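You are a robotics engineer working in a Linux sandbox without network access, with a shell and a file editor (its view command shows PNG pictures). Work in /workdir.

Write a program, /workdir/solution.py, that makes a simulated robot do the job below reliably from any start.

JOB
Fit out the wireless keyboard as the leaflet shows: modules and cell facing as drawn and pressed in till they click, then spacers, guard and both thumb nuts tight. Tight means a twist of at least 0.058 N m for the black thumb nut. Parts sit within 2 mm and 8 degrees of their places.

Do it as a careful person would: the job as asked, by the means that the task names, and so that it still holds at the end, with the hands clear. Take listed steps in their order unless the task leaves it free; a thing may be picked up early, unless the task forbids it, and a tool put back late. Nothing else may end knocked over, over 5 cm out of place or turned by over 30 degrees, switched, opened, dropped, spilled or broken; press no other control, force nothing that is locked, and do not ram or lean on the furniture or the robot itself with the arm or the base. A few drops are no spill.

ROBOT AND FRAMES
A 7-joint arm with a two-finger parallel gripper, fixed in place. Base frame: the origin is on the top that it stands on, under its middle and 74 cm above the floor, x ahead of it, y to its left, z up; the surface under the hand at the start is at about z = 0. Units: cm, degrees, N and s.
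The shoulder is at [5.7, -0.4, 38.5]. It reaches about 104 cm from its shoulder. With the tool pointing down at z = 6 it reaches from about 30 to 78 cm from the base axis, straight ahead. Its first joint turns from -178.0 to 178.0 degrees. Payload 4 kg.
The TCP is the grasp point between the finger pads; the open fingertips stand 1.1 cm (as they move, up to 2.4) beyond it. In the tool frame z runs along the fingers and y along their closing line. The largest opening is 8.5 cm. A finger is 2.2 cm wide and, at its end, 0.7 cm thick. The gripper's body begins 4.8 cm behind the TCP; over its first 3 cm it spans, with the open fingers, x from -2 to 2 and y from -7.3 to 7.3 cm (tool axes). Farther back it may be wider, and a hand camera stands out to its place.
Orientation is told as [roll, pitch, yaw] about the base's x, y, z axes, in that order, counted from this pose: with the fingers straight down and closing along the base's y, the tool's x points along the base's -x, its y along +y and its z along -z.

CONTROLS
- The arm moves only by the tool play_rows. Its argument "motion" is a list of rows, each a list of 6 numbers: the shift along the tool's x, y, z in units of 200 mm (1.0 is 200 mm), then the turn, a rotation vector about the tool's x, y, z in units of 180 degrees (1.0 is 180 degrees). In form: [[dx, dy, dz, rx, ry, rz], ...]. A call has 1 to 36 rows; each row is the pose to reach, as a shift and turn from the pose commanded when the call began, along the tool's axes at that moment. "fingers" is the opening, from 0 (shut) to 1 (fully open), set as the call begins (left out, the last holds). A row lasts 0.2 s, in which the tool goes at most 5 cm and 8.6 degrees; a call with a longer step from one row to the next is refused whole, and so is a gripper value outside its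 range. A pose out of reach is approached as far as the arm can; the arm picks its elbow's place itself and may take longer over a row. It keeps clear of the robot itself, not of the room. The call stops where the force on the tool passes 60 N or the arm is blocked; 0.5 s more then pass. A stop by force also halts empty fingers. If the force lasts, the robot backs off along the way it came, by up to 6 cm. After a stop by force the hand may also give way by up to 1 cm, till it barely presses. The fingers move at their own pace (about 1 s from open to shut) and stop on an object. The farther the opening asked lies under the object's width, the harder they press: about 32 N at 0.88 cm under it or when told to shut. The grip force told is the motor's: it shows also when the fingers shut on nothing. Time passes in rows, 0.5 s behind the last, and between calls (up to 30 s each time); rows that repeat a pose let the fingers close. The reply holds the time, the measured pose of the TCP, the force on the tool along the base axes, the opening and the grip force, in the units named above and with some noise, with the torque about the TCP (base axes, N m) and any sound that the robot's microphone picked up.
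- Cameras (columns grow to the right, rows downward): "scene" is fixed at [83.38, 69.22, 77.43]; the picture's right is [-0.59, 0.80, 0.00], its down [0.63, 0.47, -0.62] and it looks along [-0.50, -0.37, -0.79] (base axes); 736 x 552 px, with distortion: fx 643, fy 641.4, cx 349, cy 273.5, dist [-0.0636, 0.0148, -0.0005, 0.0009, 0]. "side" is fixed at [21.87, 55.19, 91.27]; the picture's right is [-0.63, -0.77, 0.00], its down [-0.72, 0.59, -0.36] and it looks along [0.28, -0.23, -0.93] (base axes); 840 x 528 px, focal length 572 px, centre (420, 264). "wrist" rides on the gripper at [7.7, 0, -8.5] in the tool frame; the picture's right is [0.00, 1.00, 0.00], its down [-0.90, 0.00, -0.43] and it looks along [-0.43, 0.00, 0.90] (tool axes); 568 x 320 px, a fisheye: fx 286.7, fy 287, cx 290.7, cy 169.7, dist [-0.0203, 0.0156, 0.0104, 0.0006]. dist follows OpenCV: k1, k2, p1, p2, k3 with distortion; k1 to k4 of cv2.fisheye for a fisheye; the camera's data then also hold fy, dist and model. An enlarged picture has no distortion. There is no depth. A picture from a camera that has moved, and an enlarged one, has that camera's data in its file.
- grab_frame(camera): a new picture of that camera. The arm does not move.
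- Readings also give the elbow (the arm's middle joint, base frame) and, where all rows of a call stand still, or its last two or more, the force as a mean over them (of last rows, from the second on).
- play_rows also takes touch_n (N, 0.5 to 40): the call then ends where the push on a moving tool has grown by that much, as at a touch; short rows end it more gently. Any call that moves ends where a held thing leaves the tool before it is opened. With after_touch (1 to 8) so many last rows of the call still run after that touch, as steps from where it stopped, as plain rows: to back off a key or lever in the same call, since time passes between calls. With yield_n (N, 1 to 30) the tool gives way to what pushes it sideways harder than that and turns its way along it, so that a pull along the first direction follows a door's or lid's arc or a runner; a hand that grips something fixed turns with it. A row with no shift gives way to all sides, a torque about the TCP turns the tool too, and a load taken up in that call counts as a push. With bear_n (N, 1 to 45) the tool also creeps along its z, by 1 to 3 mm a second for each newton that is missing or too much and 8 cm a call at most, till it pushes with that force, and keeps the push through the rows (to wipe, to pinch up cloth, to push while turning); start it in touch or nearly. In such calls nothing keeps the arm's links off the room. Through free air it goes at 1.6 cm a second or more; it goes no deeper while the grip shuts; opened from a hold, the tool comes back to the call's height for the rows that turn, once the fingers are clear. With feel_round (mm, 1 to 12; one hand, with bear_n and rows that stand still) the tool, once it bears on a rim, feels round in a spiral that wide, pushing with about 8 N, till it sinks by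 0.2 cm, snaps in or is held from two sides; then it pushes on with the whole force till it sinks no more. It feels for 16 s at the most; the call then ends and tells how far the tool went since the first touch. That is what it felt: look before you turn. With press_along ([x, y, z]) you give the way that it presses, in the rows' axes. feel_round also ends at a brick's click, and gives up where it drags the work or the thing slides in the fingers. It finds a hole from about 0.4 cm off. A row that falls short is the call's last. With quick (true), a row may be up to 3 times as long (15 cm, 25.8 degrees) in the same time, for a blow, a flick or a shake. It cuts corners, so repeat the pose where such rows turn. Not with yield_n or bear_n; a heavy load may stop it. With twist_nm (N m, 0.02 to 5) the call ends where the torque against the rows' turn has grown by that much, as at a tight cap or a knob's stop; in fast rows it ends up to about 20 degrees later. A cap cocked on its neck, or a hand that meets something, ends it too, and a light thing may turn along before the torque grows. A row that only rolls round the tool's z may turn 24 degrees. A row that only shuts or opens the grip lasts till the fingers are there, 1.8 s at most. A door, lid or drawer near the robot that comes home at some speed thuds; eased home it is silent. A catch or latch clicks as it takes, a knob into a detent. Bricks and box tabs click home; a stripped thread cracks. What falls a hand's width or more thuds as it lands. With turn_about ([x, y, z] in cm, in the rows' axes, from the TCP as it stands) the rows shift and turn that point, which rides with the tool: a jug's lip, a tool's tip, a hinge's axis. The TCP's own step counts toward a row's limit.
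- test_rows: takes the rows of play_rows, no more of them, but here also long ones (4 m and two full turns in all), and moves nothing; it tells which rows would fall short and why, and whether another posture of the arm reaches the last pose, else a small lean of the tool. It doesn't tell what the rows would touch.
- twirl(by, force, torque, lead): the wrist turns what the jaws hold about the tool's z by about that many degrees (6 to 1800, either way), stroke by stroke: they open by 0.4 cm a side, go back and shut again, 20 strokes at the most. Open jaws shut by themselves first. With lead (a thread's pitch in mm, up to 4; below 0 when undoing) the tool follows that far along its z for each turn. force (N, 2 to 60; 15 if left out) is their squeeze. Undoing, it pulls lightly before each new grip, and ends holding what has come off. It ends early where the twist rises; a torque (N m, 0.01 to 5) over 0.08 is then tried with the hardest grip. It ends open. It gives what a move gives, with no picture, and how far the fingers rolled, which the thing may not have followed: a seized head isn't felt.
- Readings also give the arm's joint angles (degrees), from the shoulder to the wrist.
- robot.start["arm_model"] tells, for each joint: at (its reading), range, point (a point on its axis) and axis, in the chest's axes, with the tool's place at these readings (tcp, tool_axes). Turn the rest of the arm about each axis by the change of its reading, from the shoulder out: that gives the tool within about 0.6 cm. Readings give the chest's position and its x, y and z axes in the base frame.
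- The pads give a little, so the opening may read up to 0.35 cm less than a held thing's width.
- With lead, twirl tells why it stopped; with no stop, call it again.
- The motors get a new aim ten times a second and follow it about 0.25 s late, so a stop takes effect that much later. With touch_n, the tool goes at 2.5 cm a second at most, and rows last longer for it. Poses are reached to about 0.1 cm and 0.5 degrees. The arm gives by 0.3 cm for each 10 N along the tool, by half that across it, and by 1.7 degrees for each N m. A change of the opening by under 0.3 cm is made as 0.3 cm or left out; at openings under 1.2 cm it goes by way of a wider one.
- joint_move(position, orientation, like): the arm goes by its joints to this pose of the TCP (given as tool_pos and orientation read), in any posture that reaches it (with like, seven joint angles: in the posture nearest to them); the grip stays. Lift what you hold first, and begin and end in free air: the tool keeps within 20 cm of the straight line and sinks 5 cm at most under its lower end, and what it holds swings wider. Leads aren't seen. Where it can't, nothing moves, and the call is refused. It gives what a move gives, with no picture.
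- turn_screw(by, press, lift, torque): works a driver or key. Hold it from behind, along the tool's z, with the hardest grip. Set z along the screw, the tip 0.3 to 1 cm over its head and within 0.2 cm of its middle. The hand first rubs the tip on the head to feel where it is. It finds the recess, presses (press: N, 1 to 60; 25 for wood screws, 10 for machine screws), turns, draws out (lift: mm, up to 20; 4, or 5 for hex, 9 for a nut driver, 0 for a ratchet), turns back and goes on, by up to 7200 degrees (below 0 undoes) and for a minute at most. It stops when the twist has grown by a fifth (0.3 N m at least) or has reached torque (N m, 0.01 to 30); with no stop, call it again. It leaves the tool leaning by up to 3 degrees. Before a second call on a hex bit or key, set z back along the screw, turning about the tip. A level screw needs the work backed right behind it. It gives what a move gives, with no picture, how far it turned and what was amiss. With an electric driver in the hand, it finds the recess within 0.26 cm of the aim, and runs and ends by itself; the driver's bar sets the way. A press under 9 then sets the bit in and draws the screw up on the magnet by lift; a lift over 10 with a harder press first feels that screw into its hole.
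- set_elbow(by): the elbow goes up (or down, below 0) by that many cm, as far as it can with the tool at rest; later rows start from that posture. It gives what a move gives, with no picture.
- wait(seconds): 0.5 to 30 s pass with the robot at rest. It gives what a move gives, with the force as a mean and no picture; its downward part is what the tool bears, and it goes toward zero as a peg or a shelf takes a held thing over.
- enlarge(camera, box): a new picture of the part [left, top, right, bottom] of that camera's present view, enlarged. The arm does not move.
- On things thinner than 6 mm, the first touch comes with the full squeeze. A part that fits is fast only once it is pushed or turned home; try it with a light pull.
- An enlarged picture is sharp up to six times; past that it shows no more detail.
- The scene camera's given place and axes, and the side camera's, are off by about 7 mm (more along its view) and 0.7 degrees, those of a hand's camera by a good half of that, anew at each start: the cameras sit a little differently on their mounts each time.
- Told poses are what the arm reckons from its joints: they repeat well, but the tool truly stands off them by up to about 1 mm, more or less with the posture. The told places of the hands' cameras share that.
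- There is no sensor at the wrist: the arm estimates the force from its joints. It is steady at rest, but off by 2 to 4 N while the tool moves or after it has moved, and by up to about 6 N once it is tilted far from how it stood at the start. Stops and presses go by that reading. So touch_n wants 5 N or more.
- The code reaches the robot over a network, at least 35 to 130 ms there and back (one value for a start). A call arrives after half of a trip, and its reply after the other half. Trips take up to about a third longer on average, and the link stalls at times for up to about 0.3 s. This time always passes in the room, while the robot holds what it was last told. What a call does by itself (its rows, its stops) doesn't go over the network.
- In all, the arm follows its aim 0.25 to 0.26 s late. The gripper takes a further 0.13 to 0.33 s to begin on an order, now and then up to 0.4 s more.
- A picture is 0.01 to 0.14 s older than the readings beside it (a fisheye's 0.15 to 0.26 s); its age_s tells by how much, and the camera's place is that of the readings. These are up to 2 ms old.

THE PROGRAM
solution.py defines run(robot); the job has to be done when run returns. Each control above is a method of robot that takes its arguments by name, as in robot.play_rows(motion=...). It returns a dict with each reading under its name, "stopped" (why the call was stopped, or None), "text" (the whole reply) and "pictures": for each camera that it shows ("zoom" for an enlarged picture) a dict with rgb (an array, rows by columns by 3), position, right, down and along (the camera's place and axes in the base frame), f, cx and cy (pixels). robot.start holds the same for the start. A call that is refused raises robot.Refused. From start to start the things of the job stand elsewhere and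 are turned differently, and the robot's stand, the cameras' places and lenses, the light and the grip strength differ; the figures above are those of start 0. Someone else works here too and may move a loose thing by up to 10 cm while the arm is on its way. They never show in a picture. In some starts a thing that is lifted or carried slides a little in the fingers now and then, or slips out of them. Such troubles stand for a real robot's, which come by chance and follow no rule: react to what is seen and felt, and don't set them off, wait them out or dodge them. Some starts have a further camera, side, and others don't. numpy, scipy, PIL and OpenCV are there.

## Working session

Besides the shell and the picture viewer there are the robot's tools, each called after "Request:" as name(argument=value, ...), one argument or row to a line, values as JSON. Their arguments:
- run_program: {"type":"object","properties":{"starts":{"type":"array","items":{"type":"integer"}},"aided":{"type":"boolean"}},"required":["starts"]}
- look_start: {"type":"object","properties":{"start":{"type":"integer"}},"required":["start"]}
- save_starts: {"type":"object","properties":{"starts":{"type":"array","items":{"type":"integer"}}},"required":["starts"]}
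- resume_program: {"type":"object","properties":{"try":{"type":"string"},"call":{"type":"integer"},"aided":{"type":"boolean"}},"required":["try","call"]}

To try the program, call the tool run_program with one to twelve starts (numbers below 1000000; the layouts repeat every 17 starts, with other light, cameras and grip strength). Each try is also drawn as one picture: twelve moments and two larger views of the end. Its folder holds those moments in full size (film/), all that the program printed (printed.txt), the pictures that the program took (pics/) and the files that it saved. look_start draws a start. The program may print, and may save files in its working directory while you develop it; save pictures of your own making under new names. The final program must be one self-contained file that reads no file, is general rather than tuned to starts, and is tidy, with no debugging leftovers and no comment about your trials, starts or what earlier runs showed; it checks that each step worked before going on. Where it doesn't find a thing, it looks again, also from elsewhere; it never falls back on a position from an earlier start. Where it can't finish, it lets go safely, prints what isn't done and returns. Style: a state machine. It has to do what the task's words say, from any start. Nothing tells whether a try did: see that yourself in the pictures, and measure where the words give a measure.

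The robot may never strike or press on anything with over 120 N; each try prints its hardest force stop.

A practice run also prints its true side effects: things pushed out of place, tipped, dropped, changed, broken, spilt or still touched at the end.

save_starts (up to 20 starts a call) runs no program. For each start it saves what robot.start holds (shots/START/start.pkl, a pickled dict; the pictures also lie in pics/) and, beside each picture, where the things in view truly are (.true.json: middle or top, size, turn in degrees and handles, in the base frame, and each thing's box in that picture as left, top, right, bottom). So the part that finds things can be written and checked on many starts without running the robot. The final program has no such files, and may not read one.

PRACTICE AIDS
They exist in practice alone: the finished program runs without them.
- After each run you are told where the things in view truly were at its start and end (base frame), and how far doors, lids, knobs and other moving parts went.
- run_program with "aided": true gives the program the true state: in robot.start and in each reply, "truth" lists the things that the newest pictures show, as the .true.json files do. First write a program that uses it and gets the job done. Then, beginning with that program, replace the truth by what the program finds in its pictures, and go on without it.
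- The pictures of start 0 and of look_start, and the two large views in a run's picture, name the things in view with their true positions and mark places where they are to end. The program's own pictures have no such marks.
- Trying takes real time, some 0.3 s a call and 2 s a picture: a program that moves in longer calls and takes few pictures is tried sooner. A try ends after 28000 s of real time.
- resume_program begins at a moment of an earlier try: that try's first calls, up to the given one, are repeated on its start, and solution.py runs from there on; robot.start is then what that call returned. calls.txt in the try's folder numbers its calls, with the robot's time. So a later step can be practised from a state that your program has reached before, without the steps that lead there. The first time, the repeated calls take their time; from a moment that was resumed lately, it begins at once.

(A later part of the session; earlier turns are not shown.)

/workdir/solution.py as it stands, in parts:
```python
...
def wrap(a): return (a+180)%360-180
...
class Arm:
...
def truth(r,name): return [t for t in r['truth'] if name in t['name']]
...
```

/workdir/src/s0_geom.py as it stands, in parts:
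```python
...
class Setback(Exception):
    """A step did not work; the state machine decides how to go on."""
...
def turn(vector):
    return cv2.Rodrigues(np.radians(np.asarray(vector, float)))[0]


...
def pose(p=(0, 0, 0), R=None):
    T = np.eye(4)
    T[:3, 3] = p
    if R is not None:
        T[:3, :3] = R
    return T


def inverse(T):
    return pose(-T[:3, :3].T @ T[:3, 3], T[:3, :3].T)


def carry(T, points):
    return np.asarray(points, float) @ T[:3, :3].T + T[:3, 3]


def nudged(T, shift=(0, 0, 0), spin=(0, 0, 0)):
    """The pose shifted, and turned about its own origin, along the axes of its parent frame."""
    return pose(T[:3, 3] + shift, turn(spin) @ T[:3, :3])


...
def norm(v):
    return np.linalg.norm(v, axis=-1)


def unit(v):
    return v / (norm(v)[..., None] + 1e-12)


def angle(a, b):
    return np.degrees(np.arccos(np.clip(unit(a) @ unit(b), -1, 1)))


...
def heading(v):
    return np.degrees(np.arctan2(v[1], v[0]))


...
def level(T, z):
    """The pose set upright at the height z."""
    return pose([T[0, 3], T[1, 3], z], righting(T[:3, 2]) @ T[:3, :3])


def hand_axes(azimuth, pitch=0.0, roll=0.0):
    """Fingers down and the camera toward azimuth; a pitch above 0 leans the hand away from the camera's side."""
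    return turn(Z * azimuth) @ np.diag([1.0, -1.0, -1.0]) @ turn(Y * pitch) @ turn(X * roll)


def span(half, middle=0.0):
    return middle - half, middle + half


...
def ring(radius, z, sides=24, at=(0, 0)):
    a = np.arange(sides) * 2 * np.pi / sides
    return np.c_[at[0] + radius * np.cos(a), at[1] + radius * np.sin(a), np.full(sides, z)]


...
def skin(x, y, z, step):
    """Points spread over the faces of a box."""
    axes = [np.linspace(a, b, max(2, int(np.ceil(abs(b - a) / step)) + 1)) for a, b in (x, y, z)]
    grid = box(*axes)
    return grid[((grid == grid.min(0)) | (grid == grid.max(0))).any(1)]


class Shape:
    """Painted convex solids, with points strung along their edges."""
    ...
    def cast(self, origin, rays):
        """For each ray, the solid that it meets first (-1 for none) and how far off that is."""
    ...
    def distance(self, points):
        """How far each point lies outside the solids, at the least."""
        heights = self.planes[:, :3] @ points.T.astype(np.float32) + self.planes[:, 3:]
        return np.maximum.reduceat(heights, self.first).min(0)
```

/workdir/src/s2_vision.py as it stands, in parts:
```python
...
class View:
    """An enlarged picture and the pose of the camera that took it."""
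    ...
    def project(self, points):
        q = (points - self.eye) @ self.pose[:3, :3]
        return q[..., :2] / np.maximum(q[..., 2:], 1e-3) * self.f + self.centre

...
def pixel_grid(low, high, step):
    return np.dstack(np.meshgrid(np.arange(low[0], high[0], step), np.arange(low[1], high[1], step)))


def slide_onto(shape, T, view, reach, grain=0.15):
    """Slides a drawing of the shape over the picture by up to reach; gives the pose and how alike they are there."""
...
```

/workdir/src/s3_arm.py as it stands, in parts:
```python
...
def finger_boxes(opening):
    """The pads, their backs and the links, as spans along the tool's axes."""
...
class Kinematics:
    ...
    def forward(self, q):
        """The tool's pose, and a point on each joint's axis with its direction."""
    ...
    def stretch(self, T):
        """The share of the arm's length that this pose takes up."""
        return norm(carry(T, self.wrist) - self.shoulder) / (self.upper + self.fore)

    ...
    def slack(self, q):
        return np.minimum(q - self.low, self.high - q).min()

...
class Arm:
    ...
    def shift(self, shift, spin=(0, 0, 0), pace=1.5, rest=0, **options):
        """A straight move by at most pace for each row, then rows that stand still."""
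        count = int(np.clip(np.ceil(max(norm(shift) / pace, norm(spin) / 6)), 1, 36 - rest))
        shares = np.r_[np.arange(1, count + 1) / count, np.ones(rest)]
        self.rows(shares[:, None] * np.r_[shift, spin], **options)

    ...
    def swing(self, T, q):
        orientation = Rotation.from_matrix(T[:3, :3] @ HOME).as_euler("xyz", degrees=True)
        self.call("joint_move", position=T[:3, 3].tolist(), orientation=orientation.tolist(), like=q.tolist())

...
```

```bash
cd /workdir/src; df -h /workdir | tail -1; cat > s1_models.py <<'EOF'

# ---------------------------------------------------------------- the things

COLOURS = dict(white=(200, 200, 200), black=(35, 35, 38), hole=(5, 5, 5), blue=(30, 50, 130), red=(150, 40, 35),
               purple=(80, 35, 110), gold=(170, 135, 65), steel=(120, 120, 120), unseen=(170, 170, 160))

# The kit's frame lies on the table under the middle of the green board: x to the right, y toward the leaflet.
BOARD_TOP, DECK, ROW = 1.0, 2.2, -0.65
SOCKET_TOP, STUD_TOP, STUDS, HOLDER = DECK + 0.7, DECK + 2.89, (-9.4, 9.4), -5.8
SOCKETS = dict(blue=(-1.6, 1.052, 1.675, 0.762, 12), red=(2.3, 0.921, 0.914, 0.635, 6), purple=(6.0, 0.67, 1.294, 0.381, 9))


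def keyboard_solids():
    solids = [("white", box(span(10.2), (-5.0, 2.17), (DECK - 0.01, DECK))),
              ("unseen", box(span(9.65), (-10.4, -4.65), (DECK, DECK + 1.65)))]
    for paint, (x, half_x, half_y, row, count) in SOCKETS.items():
        solids += [(paint, box(span(half_x + 0.257, x), span(half_y + 0.257, ROW), (DECK, DECK + 0.003))),
                   ("black", box(span(half_x, x), span(half_y, ROW), (DECK, SOCKET_TOP)))]
    for x in STUDS:
        solids += [("gold", rod(0.553, (DECK, DECK + 0.003), 24, (x, ROW))),
                   ("steel", np.vstack([rod(0.198, (DECK, STUD_TOP - 0.19), 16, (x, ROW)), ring(0.08, STUD_TOP, 16, (x, ROW))]))]
    solids.append(("black", box(span(0.941, HOLDER), span(2.843, ROW), (DECK, DECK + 0.163))))
    for paint, side in (("red", 1), ("black", -1)):
        solids.append((paint, box(span(0.589, HOLDER), span(0.137, ROW + side * 2.708), (DECK, DECK + 1.378))))
        solids += [("steel", box(span(0.084, HOLDER + x), span(0.3, ROW + side * 1.8), (DECK, DECK + 1.08))) for x in (-0.841, 0.841)]
    return solids


KEYBOARD = Shape(keyboard_solids(), 0.15)
FIXTURES = Shape([("unseen", box(span(29), span(11.5), (0, BOARD_TOP))), ("unseen", box(span(11.1), (-11.5, 2.9), (0, DECK)))], 5)
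STAND = Shape([("unseen", box((-9, 15), (-12, 23), (0, 10.3))), ("unseen", rod(6, (0, 30), 8, (6, 0))),
               ("unseen", rod(5, (0, 90), 8, (-3, 17)))], 50)
LEAFLET_ZONE = Shape([("unseen", [(x, y, z) for x in (-34, 34) for y, z in ((12, 0), (26, 27), (40, 27), (40, 0))])], 50)

EOF
cat > s4_plan.py <<'EOF'

# ---------------------------------------------------------------- moving about

class Room:
    """What stands where, for keeping clear of it."""

    def __init__(self):
        self.things = {"stand": (STAND, np.eye(4))}
        self.table = 0.0

    def clearance(self, points, skip=(), table=True):
        least = points[:, 2].min() - self.table if table else 5.0
        for name, (shape, T) in self.things.items():
            if name not in skip:
                local = carry(inverse(T), points)
                local = local[((local > shape.corners.min(0) - 8) & (local < shape.corners.max(0) + 8)).all(1)]
                if len(local):
                    least = min(least, shape.distance(local).min())
        return least

    def in_sight(self, eye, points, skip=()):
        rays = unit(points - eye)
        return all((shape.cast(carry(inverse(T), eye), rays @ T[:3, :3])[1] > norm(points - eye) - 0.3).all()
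                   for name, (shape, T) in self.things.items() if name not in skip)


class Pilot:
    """Takes the hand from one free pose to another."""

    def __init__(self, arm, kinematics, room):
        self.arm, self.kinematics, self.room = arm, kinematics, room
        self.load = np.zeros((0, 3))
        self.hub = None

    def hand(self):
        fingers = [skin(*spans, 1.5) for spans in finger_boxes(self.arm.opening)]
        return np.vstack([HAND_BODY, self.load] + fingers)

    def posture(self, T, near=None, slack=6):
        """The best joint angles for the pose that keep the arm off the room, or None."""
        def cost(q):
            travel = 0 if near is None else 0.15 * np.abs(q - near).max()
            return abs(q[2]) + 0.5 * abs(q[4]) + 2 * max(0, 25 - abs(q[5])) + 2 * max(0, 20 - self.kinematics.slack(q)) + travel

        for q in sorted(self.kinematics.postures(T), key=cost):
            if self.kinematics.slack(q) > slack and self.room.clearance(self.kinematics.links(q)[1], ("stand",)) > 6:
                return q
        return None

    def passable(self, a, b, hand, margin):
        """Whether the joints may run evenly from a to b."""
        start, end = self.kinematics.forward(a)[0][:3, 3], self.kinematics.forward(b)[0][:3, 3]
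        for share in np.linspace(0, 1, int(np.abs(b - a)[:6].max() / 2 + abs(b - a)[6] / 8) + 3)[1:-1]:
            T, links = self.kinematics.links(a + (b - a) * share)
            if T[2, 3] < min(start[2], end[2]) - 4 or norm(T[:3, 3] - start - (end - start) * share) > 18:
                return False
            if self.room.clearance(carry(T, hand)) < margin or self.room.clearance(links, ("stand",)) < 5.5:
                return False
        return True

    def raised(self, T, q, height):
        """A pose that much higher, drawn in toward the shoulder if need be, with its posture."""
        inward = unit((self.kinematics.shoulder - T[:3, 3]) * [1, 1, 0])
        for pull in (0, 3, 7):
            higher = nudged(T, Z * height + inward * pull)
            options = list(self.kinematics.postures(higher, (q[2],)))
            if options:
                return [(higher, min(options, key=lambda o: np.abs(o - q).max()))]
        return []

    def routes(self, T, q):
        here, now = self.arm.pose, self.arm.joints
        yield []
        for height in (4, 9, 16):
            leave, arrive = self.raised(here, now, height), self.raised(T, q, height)
            yield from (arrive, leave, leave + arrive)
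        for height, share in itertools.product((0, 6, 14, 24), (0.5, 0, 1) if self.hub is not None else ()):
            middle = self.hub.copy()
            middle[6] = now[6] + (q[6] - now[6]) * share
            yield self.raised(here, now, height) * (height > 0) + [(self.kinematics.forward(middle)[0], middle)] \
                + self.raised(T, q, height) * (height > 0)

    def travel(self, T, q=None):
        q = self.posture(T, self.arm.joints) if q is None else q
        if q is None:
            raise Setback("a pose is out of reach")
        hand = self.hand()
        margin = min(2.0, 0.7 * min(self.room.clearance(carry(end, hand)) for end in (self.arm.pose, T)))
        for route in self.routes(T, q):
            stops = [self.arm.joints] + [angles for _, angles in route] + [q]
            if all(self.passable(a, b, hand, margin) for a, b in zip(stops, stops[1:])):
                for stop in route + [(T, q)]:
                    self.arm.swing(*stop)
                    if self.arm.stopped or norm(gap(self.arm.pose, stop[0])[:3]) > 1:
                        raise Setback(f"the arm did not arrive: {self.arm.stopped}")
                return
        raise Setback("there is no free way to a pose")

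EOF
cat > s5_eyes.py <<'EOF'

# ---------------------------------------------------------------- looking

class Eyes:
    """Aims the cameras, and learns how they truly sit on their mounts."""

    def __init__(self, robot, arm, pilot, room):
        self.robot, self.arm, self.pilot, self.room = robot, arm, pilot, room
        self.lenses = robot.start["pictures"]
        self.corrections = {camera: np.eye(4) for camera in self.lenses}
        self.mount = inverse(arm.pose) @ View(self.lenses["wrist"], np.eye(4)).told

    def enlarge(self, camera, corners):
        try:
            picture = self.robot.enlarge(camera=camera, box=[int(round(c)) for c in corners])["pictures"]["zoom"]
        except self.robot.Refused as refusal:
            raise Setback(f"no picture: {refusal}")
        return View(picture, self.corrections[camera])

    def overview(self, camera="scene"):
        return self.enlarge(camera, (0, 0, *self.lenses[camera]["rgb"].shape[1::-1]))

    def snap(self, point, radius):
        """A picture from the hand of what lies within radius of the point."""
        lens = self.lenses["wrist"]
        size = np.array(lens["rgb"].shape[1::-1])
        local = carry(inverse(self.arm.pose @ self.mount @ self.corrections["wrist"]), point)
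        middle = unit(local[:2]) * np.radians(angle(local, Z)) * lens["f"] + [lens["cx"], lens["cy"]]
        half = np.clip(lens["f"] * np.arctan(radius / norm(local)), 47, size.min() / 2)
        middle = np.clip(middle, half, size - half)
        view = self.enlarge("wrist", np.r_[middle - half, middle + half])
        fingers = Shape([("black", box(*spans)) for spans in finger_boxes(self.arm.opening)], 10)
        view.masks = [(fingers, self.arm.pose)]
        return view

    def stance(self, point, R, distance, up=0.0, aside=0.0):
        """The hand's pose from which the point appears that many degrees off the picture's middle."""
        sight = self.mount[:3, :3] @ turn([up, aside, 0]) @ Z
        return pose(point - R @ (self.mount[:3, 3] + sight * distance), R)

    def look(self, point, radius, distance=19.0, unlike=(), slope=(24, 44), apart=65, skip=()):
        """Goes to the handiest place that shows the point, from a side unlike that of the views given."""
        hand, options = self.pilot.hand(), []
        offsets = list(itertools.product((4, 15), (0, -18, 18))) if radius < 0.3 * distance else [(4, 0)]
        for azimuth, pitch, (up, aside) in itertools.product(range(0, 360, 20), (-15, 0, 15, 30, 50), offsets):
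            T = self.stance(point, hand_axes(azimuth, pitch), distance, up, aside)
            back = carry(T, self.mount[:3, 3]) - point
            if slope[0] <= angle(back, Z) <= slope[1] and 0.38 < self.pilot.kinematics.stretch(T) < 0.98 \
                    and all(abs(wrap(heading(back) - heading(view.eye - point))) >= apart for view in unlike):
                step = gap(self.arm.pose, T)
                options.append((norm(step[3:]) + 2 * norm(step[:3]) + abs(pitch), T, point + back))
        best = []
        for _, T, eye in sorted(options, key=lambda option: option[0]):
            if self.room.in_sight(eye, point[None], skip) and self.room.clearance(carry(T, hand)) > 2:
                q = self.pilot.posture(T, self.arm.joints)
                if q is not None:
                    best.append((np.abs(q - self.arm.joints).max() + abs(q[2]), T, q))
                    if len(best) == 6:
                        break
        if not best:
            raise Setback("there is no place to look from")
        self.pilot.travel(*min(best, key=lambda option: option[0])[1:])
        return self.snap(point, radius)

    def find_board(self, camera):
        """The kit's rough pose, from the green of the board round the keyboard."""
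        view, step = self.overview(camera), 0.5
        ground = pixel_grid((-30, -100), (125, 125), step)
        red, green, blue = np.moveaxis(view.image + 8, 2, 0)
        pixels = view.project(np.dstack([ground, np.full(ground.shape[:2], BOARD_TOP)])).astype(np.float32)
        greenness = np.where((green > 1.2 * red) & (green > 1.02 * blue), 1, -1).astype(np.float32)
        seen = cv2.remap(greenness, pixels[..., 0], pixels[..., 1], cv2.INTER_LINEAR)
        patch, best = pixel_grid((-36, -36), (36.1, 36.1), step), (-np.inf, None)
        for yaw in range(0, 360, 2):
            x, y = np.moveaxis(patch @ turn(Z * yaw)[:2, :2], 2, 0)
            x = np.abs(x)
            expected = 2.0 * ((x < 29) & (np.abs(y) < 11.5)) - ((x < 32) & (np.abs(y) < 14.5))
            expected[(x < 11) & (y > -11.5) & (y < 2.8)] = -1
            expected[(x < 11) & (y > 5) & (y < 12)] = 0
            _, score, _, at = cv2.minMaxLoc(cv2.matchTemplate(seen, np.float32(expected / np.abs(expected).sum()), cv2.TM_CCORR))
            if score > best[0]:
                best = score, pose([*(ground[at[1], at[0]] + 36), 0], turn(Z * yaw))
        if best[0] < 0.45:
            raise Setback(f"the {camera} camera does not show the kit board")
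        return best[1]

    def calibrate(self, kit):
        """Views the keyboard from several sides; that gives both its pose and the hand camera's true mount."""
        yaw, sightings = heading(kit[:3, 0]), []
        stances = [(-90, 0, 30)] + [(azimuth, pitch, 21) for azimuth, pitch in
                                    ((-90, -22), (-30, 0), (30, 0), (90, 0), (150, 0), (180, -20), (-150, 0), (-90, 45))]
        while stances:
            middle = carry(kit, [0, ROW, DECK])
            poses = [self.stance(middle, hand_axes(yaw + azimuth, pitch), distance, 6) for azimuth, pitch, distance in stances]
            postures = [self.pilot.posture(T, self.arm.joints) for T in poses]
            k = int(np.argmin([np.inf if q is None else abs(q - self.arm.joints).max() for q in postures])) if sightings else 0
            stances.pop(k)
            if postures[k] is None or self.room.clearance(carry(poses[k], self.pilot.hand())) < 2:
                continue
            self.pilot.travel(poses[k], postures[k])
            view = self.snap(middle, 8.5 if sightings else 15)
            rough, alike = slide_onto(KEYBOARD, kit, view, 2 if sightings else 7)
            fit = Fit(KEYBOARD, rough, [view], (10, 8, 6, 4, 3, 2), (1, 1, 1, 2, 2, 4))
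            print("calib", round(alike, 2), round(fit.support, 2), fit.pose[:3, 3].round(2), self.arm.joints)
            if alike > 0.4 and fit.support > 0.4:
                kit = kit if sightings else level(fit.pose, 0)
                sightings.append((view, fit))
        if len(sightings) < 5:
            raise Setback("the keyboard was not made out from enough sides")
        return self.solve_mount(sightings, kit)

    def solve_mount(self, sightings, kit):
        play = np.diag(np.square([0.03, 0.03, 0.03, 0.06, 0.06, 0.06]))
        weights = [np.linalg.cholesky(np.linalg.inv(np.linalg.inv(fit.certainty) + play)).T for _, fit in sightings]

        def unpack(x):
            return pose(x[:3], turn(x[3:6])), nudged(kit, x[6:9], Z * x[9])

        def errors(x):
            correction, true_kit = unpack(x)
            return np.concatenate([W @ gap(view.told @ correction @ inverse(view.pose) @ fit.pose, true_kit)
                                   for W, (view, fit) in zip(weights, sightings)] + [x[:6] / 0.5, [unpack(x)[1][2, 3] / 0.1]])

        solved = least_squares(errors, np.zeros(10), loss="soft_l1")
        print("mount", solved.x.round(3), np.abs(solved.fun).max().round(1), solved.fun.std().round(2))
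        self.corrections["wrist"], kit = unpack(solved.x)
        return kit

EOF
cd /workdir; cat > dev/collect.py <<'EOF'
import pickle,time
np.set_printoptions(precision=3,suppress=True,linewidth=200)
def run(robot):
    arm=Arm(robot); kin=Kinematics(robot.start); room=Room(); pilot=Pilot(arm,kin,room); eyes=Eyes(robot,arm,pilot,room)
    log=[]; tag=['']; truth={}
    for t in robot.start['truth']: truth[t['name']+str(t['centre'])]=t
    orig=robot.enlarge
    class Wrap:
        Refused=robot.Refused
        def enlarge(s,**kw):
            r=orig(**kw); p=dict(r['pictures']['zoom']); p['rgb']=cv2.imencode('.png',p['rgb'])[1]
            log.append(dict(tag=tag[0],cam=kw['camera'],pic=p,tool=arm.pose.copy(),opening=arm.opening,q=arm.joints,truth=r['truth']))
            for t in r['truth']:
                if not any(o['name']==t['name'] and norm(np.array(o['centre'])-t['centre'])<0.5 for o in truth.values()): truth[t['name']+str(t['centre'])]=t; print('NEW',t['name'],t['centre'])
            return r
    eyes.robot=Wrap()
    tag[0]='scene'; kit=eyes.find_board('scene')
    def furnish(kit): room.things.update(fixtures=(FIXTURES,kit),keyboard=(KEYBOARD,kit),leaflet=(LEAFLET_ZONE,kit))
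    furnish(kit)
    arm.shift(Z*(37-arm.pose[2,3]),pace=3)
    yaw=heading(kit[:3,0])
    T=pose(carry(kit,[0,-4,36]),hand_axes(yaw-90)); pilot.hub=pilot.posture(nudged(T,Z*-8)); pilot.travel(T)
    tag[0]='calib'; kit=eyes.calibrate(kit); furnish(kit); print('kit',kit[:3,3],heading(kit[:3,0]))
    tag[0]='scene2'; eyes.overview('scene')
    tag[0]='fingers'; pilot.travel(pose(carry(kit,[0,-16,12]),hand_axes(yaw-90))); arm.fingers(2.0); eyes.snap(carry(arm.pose,[0,0,1.0]),2.6); arm.fingers(8.5)
    tag[0]='leaflet'; pilot.travel(eyes.stance(carry(kit,[0,19,5]),hand_axes(yaw-90,-22),45,0)); eyes.snap(carry(kit,[0,19,5]),40); eyes.snap(carry(kit,[8,19,5]),9)
    V=[]
    tag[0]='guard'
    for k in range(2): V.append(eyes.look(carry(kit,[0,8.5,2]),12,26,V,apart=40))
    for side,names in ((-1,('blue','red','purple','green cell')),(1,('brass','black'))):
        V=[]; tag[0]=f'survey{side}'
        for k in range(2):
            try: V.append(eyes.look(carry(kit,[side*22,0,1]),19,38,V,slope=(10,35),apart=50))
            except Setback as e: print('FAIL survey',side,e)
        for t in list(truth.values()):
            if t['name'].startswith(names):
                V=[]; tag[0]=t
                for k in range(3):
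                    t0=time.time()
                    try: V.append(eyes.look(np.array(t['centre']),3.4,19,V,skip=('leaflet',)))
                    except Setback as e: print('FAIL',t['name'],k,e)
    pickle.dump(dict(log=log,kit=kit,corr=eyes.corrections['wrist'],truth=list(truth.values()),mount=eyes.mount),open('data.pkl','wb'))
EOF
cat src/s[0-5]*.py dev/collect.py > solution.py
```

```text
/dev/vda        252G  1.7G   80G   3% /
```

Request:
run_program(
  starts=[10],
  aided=true,
)

```text
start 10: the program ran to its end; ended at 131 s after 86 calls; force stops 0; side effects: none; picture: runs/008_start10/film.png
truly, at the start (base frame, cm): clear guard plate middle [49.3, 14.4, 1.9], turned 45.0 degrees; brass spacer middle [58.1, 24.1, 2.0], turned 107.0 degrees; brass spacer middle [65.0, 26.8, 2.0], turned 55.0 degrees; blue controller module middle [48.7, -19.0, 0.5], turned -85.0 degrees; red radio module middle [42.6, -8.2, 1.6], turned -145.0 degrees; purple display module middle [29.0, 2.4, 0.6], turned -34.0 degrees; green cell middle [51.1, -7.8, 1.7], turned 162.0 degrees; black thumb nut middle [62.0, 20.4, 1.7], turned -168.0 degrees; black thumb nut middle [71.9, 22.6, 1.7], turned 27.0 degrees; leaflet middle [34.8, 25.0, 13.3], turned 49.0 degrees; green kit board middle [55.3, 8.4, 1.0], turned 45.0 degrees; wireless keyboard middle [58.3, 5.4, 3.0], turned 45.0 degrees
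truly, at the end (base frame, cm): clear guard plate middle [49.3, 14.4, 1.9], turned 45.0 degrees; brass spacer middle [58.1, 24.1, 2.0], turned 107.0 degrees; brass spacer middle [65.0, 26.8, 2.0], turned 55.0 degrees; blue controller module middle [48.7, -19.0, 0.5], turned -85.0 degrees; red radio module middle [42.6, -8.2, 1.6], turned -145.0 degrees; purple display module middle [29.0, 2.4, 0.6], turned -34.0 degrees; green cell middle [51.1, -7.8, 1.7], turned 162.0 degrees; black thumb nut middle [62.0, 20.4, 1.7], turned -168.0 degrees; black thumb nut middle [71.9, 22.6, 1.7], turned 27.0 degrees; green kit board middle [55.3, 8.4, 1.0], turned 45.0 degrees; wireless keyboard middle [58.3, 5.4, 3.0], turned 45.0 degrees; leaflet middle [34.8, 25.0, 13.3], turned 49.0 degrees
calib 0.59 0.91 [55.89  8.14  0.34] [  7.5  37.8   0.7  89.   -0.6  53.2 -52.8]
calib 0.6 0.93 [55.77  7.99 -0.01] [ -3.2  58.5  -0.2  68.4 -15.5  70.3 -35.4]
calib 0.69 0.88 [55.81  8.63  0.22] [ 8.3 45.  -0.4 94.1  0.5 40.9  5.1]
calib 0.68 0.87 [55.49  8.94  0.27] [ 7.1 45.2 -1.5 93.6  1.9 41.1 64.4]
calib 0.61 0.93 [54.97  8.8   0.27] [  6.5  45.9  -2.2  92.1   2.4  42.  124.1]
calib 0.7 0.9 [54.86  8.27  0.29] [ -3.9  48.4 -20.9  90.9  22.3  44.9 167.4]
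calib 0.68 0.92 [54.93  7.99  0.09] [ -2.5  40.2   0.6 114.9 -54.6  18.4 -81.8]
calib 0.71 0.89 [55.25  7.91  0.31] [  10.4   45.7    2.    92.4   -2.1   41.9 -113.5]
mount [-0.197  0.146  0.542 -0.408  0.55   0.445 -0.542  0.295 -0.093 -0.168] 3.6 1.25
kit [55.346  8.439 -0.093] 44.89615657478997
NEW green plug [16.3, -35.4, 0.5]
NEW green cable [19.6, -45.7, 0.3]
NEW second keyboard half [4.6, -31.0, 2.1]
NEW green plug [9.2, -42.5, 0.5]
FAIL purple display module 2 there is no place to look from
```

```bash
cd /workdir && ls && ls src dev runs && wc -l src/*.py dev/*.py && cat src/s0_geom.py src/s1_models.py
```

```text
dev
pics
runs
shots
solution.py
src
start0
v
dev:
ba.py
ba3.pkl
base.py
collect.py
e1.py
fit_kb.py
mont.py
ortho.py
t_board.py
t_grip.py
t_kin.py
t_stand.py
vis0.py

runs:
003_start3
004_start3
005_start3
006_start3
007_start3
008_start10

src:
s0_geom.py
s1_models.py
s2_vision.py
s3_arm.py
s4_plan.py
s5_eyes.py
  158 src/s0_geom.py
   34 src/s1_models.py
  140 src/s2_vision.py
  141 src/s3_arm.py
   98 src/s4_plan.py
  128 src/s5_eyes.py
   73 dev/ba.py
   82 dev/base.py
   42 dev/collect.py
   25 dev/e1.py
   29 dev/fit_kb.py
   17 dev/mont.py
   27 dev/ortho.py
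   33 dev/t_board.py
   15 dev/t_grip.py
    9 dev/t_kin.py
   21 dev/t_stand.py
  109 dev/vis0.py
 1181 total
"""Fits out the wireless keyboard: three modules, the cell, two spacers, the guard and two thumb nuts.

Lengths are in cm, angles in degrees, and poses are 4 x 4 matrices in the robot's base frame.
Every thing is known as a set of painted convex solids. The same solids serve to find it in the
pictures and to keep the hand clear of it.
"""
import itertools

import cv2
import numpy as np
from scipy.optimize import least_squares
from scipy.spatial import ConvexHull
from scipy.spatial.transform import Rotation

X, Y, Z = np.eye(3)


class Setback(Exception):
    """A step did not work; the state machine decides how to go on."""


# ---------------------------------------------------------------- geometry

def turn(vector):
    return cv2.Rodrigues(np.radians(np.asarray(vector, float)))[0]


def turn_of(R):
    return np.degrees(Rotation.from_matrix(R[:3, :3]).as_rotvec())


def pose(p=(0, 0, 0), R=None):
    T = np.eye(4)
    T[:3, 3] = p
    if R is not None:
        T[:3, :3] = R
    return T


def inverse(T):
    return pose(-T[:3, :3].T @ T[:3, 3], T[:3, :3].T)


def carry(T, points):
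    return np.asarray(points, float) @ T[:3, :3].T + T[:3, 3]


def nudged(T, shift=(0, 0, 0), spin=(0, 0, 0)):
    """The pose shifted, and turned about its own origin, along the axes of its parent frame."""
    return pose(T[:3, 3] + shift, turn(spin) @ T[:3, :3])


def gap(A, B):
    """The shift and the turn that lead from pose A to pose B."""
    return np.r_[B[:3, 3] - A[:3, 3], turn_of(B[:3, :3] @ A[:3, :3].T)]


def norm(v):
    return np.linalg.norm(v, axis=-1)


def unit(v):
    return v / (norm(v)[..., None] + 1e-12)


def angle(a, b):
    return np.degrees(np.arccos(np.clip(unit(a) @ unit(b), -1, 1)))


def wrap(a):
    return (a + 180) % 360 - 180


def heading(v):
    return np.degrees(np.arctan2(v[1], v[0]))


def righting(a, b=Z):
    """The least turn that brings direction a to direction b."""
    axis = np.cross(a, b)
    return turn(unit(axis if norm(axis) > 1e-9 else np.cross(a, X + 0.3 * Y)) * angle(a, b))


def level(T, z):
    """The pose set upright at the height z."""
    return pose([T[0, 3], T[1, 3], z], righting(T[:3, 2]) @ T[:3, :3])


def hand_axes(azimuth, pitch=0.0, roll=0.0):
    """Fingers down and the camera toward azimuth; a pitch above 0 leans the hand away from the camera's side."""
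    return turn(Z * azimuth) @ np.diag([1.0, -1.0, -1.0]) @ turn(Y * pitch) @ turn(X * roll)


def span(half, middle=0.0):
    return middle - half, middle + half


def box(x, y, z):
    return np.array(list(itertools.product(x, y, z)), float)


def ring(radius, z, sides=24, at=(0, 0)):
    a = np.arange(sides) * 2 * np.pi / sides
    return np.c_[at[0] + radius * np.cos(a), at[1] + radius * np.sin(a), np.full(sides, z)]


def rod(radius, z, sides=24, at=(0, 0)):
    return np.vstack([ring(radius, height, sides, at) for height in z])


def skin(x, y, z, step):
    """Points spread over the faces of a box."""
    axes = [np.linspace(a, b, max(2, int(np.ceil(abs(b - a) / step)) + 1)) for a, b in (x, y, z)]
    grid = box(*axes)
    return grid[((grid == grid.min(0)) | (grid == grid.max(0))).any(1)]


class Shape:
    """Painted convex solids, with points strung along their edges."""

    def __init__(self, solids, spacing=0.1):
        self.paints = np.array([paint for paint, _ in solids])
        self.solids = [np.asarray(points, float) for _, points in solids]
        self.corners = np.vstack(self.solids)
        planes, edges = [], []
        for k, points in enumerate(self.solids):
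            hull = ConvexHull(points)
            faces = hull.equations
            planes.append(np.unique(faces.round(6), axis=0))
            for i, j in [(i, j) for i, row in enumerate(hull.neighbors) for j in row if j > i]:
                bend = faces[i, :3] @ faces[j, :3]
                if bend < 0.99999:
                    a, b = points[list(set(hull.simplices[i]) & set(hull.simplices[j]))]
                    count = max(1, int(norm(b - a) / spacing))
                    rest = np.r_[unit(b - a), faces[i, :3], faces[j, :3], bend > 0.85, k]
                    edges += [np.r_[a + (b - a) * (n + 0.5) / count, rest] for n in range(count)]
        self.first = np.cumsum([0] + [len(p) for p in planes[:-1]])
        self.planes = np.vstack(planes).astype(np.float32)
        edges = np.array(edges)
        self.dots, self.tangents, self.left, self.right = np.split(edges[:, :12], 4, axis=1)
        self.smooth, self.owner = edges[:, 12] > 0, edges[:, 13].astype(int)

    def cast(self, origin, rays):
        """For each ray, the solid that it meets first (-1 for none) and how far off that is."""
        slope = self.planes[:, :3] @ rays.T.astype(np.float32)
        slope[slope == 0] = 1e-9
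        far = -(self.planes[:, :3] @ origin + self.planes[:, 3]).astype(np.float32)[:, None] / slope
        enter = np.maximum.reduceat(np.where(slope < 0, far, -np.inf), self.first)
        leave = np.minimum.reduceat(np.where(slope > 0, far, np.inf), self.first)
        enter[(enter >= leave) | (enter < 0)] = np.inf
        depth = enter.min(0)
        return np.where(np.isfinite(depth), enter.argmin(0), -1), depth

    def distance(self, points):
        """How far each point lies outside the solids, at the least."""
        heights = self.planes[:, :3] @ points.T.astype(np.float32) + self.planes[:, 3:]
        return np.maximum.reduceat(heights, self.first).min(0)


# ---------------------------------------------------------------- the things

COLOURS = dict(white=(200, 200, 200), black=(35, 35, 38), hole=(5, 5, 5), blue=(30, 50, 130), red=(150, 40, 35),
               purple=(80, 35, 110), gold=(170, 135, 65), steel=(120, 120, 120), unseen=(170, 170, 160))

# The kit's frame lies on the table under the middle of the green board: x to the right, y toward the leaflet.
BOARD_TOP, DECK, ROW = 1.0, 2.2, -0.65
SOCKET_TOP, STUD_TOP, STUDS, HOLDER = DECK + 0.7, DECK + 2.89, (-9.4, 9.4), -5.8
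SOCKETS = dict(blue=(-1.6, 1.052, 1.675, 0.762, 12), red=(2.3, 0.921, 0.914, 0.635, 6), purple=(6.0, 0.67, 1.294, 0.381, 9))


def keyboard_solids():
    solids = [("white", box(span(10.2), (-5.0, 2.17), (DECK - 0.01, DECK))),
              ("unseen", box(span(9.65), (-10.4, -4.65), (DECK, DECK + 1.65)))]
    for paint, (x, half_x, half_y, row, count) in SOCKETS.items():
        solids += [(paint, box(span(half_x + 0.257, x), span(half_y + 0.257, ROW), (DECK, DECK + 0.003))),
                   ("black", box(span(half_x, x), span(half_y, ROW), (DECK, SOCKET_TOP)))]
    for x in STUDS:
        solids += [("gold", rod(0.553, (DECK, DECK + 0.003), 24, (x, ROW))),
                   ("steel", np.vstack([rod(0.198, (DECK, STUD_TOP - 0.19), 16, (x, ROW)), ring(0.08, STUD_TOP, 16, (x, ROW))]))]
    solids.append(("black", box(span(0.941, HOLDER), span(2.843, ROW), (DECK, DECK + 0.163))))
    for paint, side in (("red", 1), ("black", -1)):
        solids.append((paint, box(span(0.589, HOLDER), span(0.137, ROW + side * 2.708), (DECK, DECK + 1.378))))
        solids += [("steel", box(span(0.084, HOLDER + x), span(0.3, ROW + side * 1.8), (DECK, DECK + 1.08))) for x in (-0.841, 0.841)]
    return solids


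KEYBOARD = Shape(keyboard_solids(), 0.15)
FIXTURES = Shape([("unseen", box(span(29), span(11.5), (0, BOARD_TOP))), ("unseen", box(span(11.1), (-11.5, 2.9), (0, DECK)))], 5)
STAND = Shape([("unseen", box((-9, 15), (-12, 23), (0, 10.3))), ("unseen", rod(6, (0, 30), 8, (6, 0))),
               ("unseen", rod(5, (0, 90), 8, (-3, 17)))], 50)
LEAFLET_ZONE = Shape([("unseen", [(x, y, z) for x in (-34, 34) for y, z in ((12, 0), (26, 27), (40, 27), (40, 0))])], 50)
```

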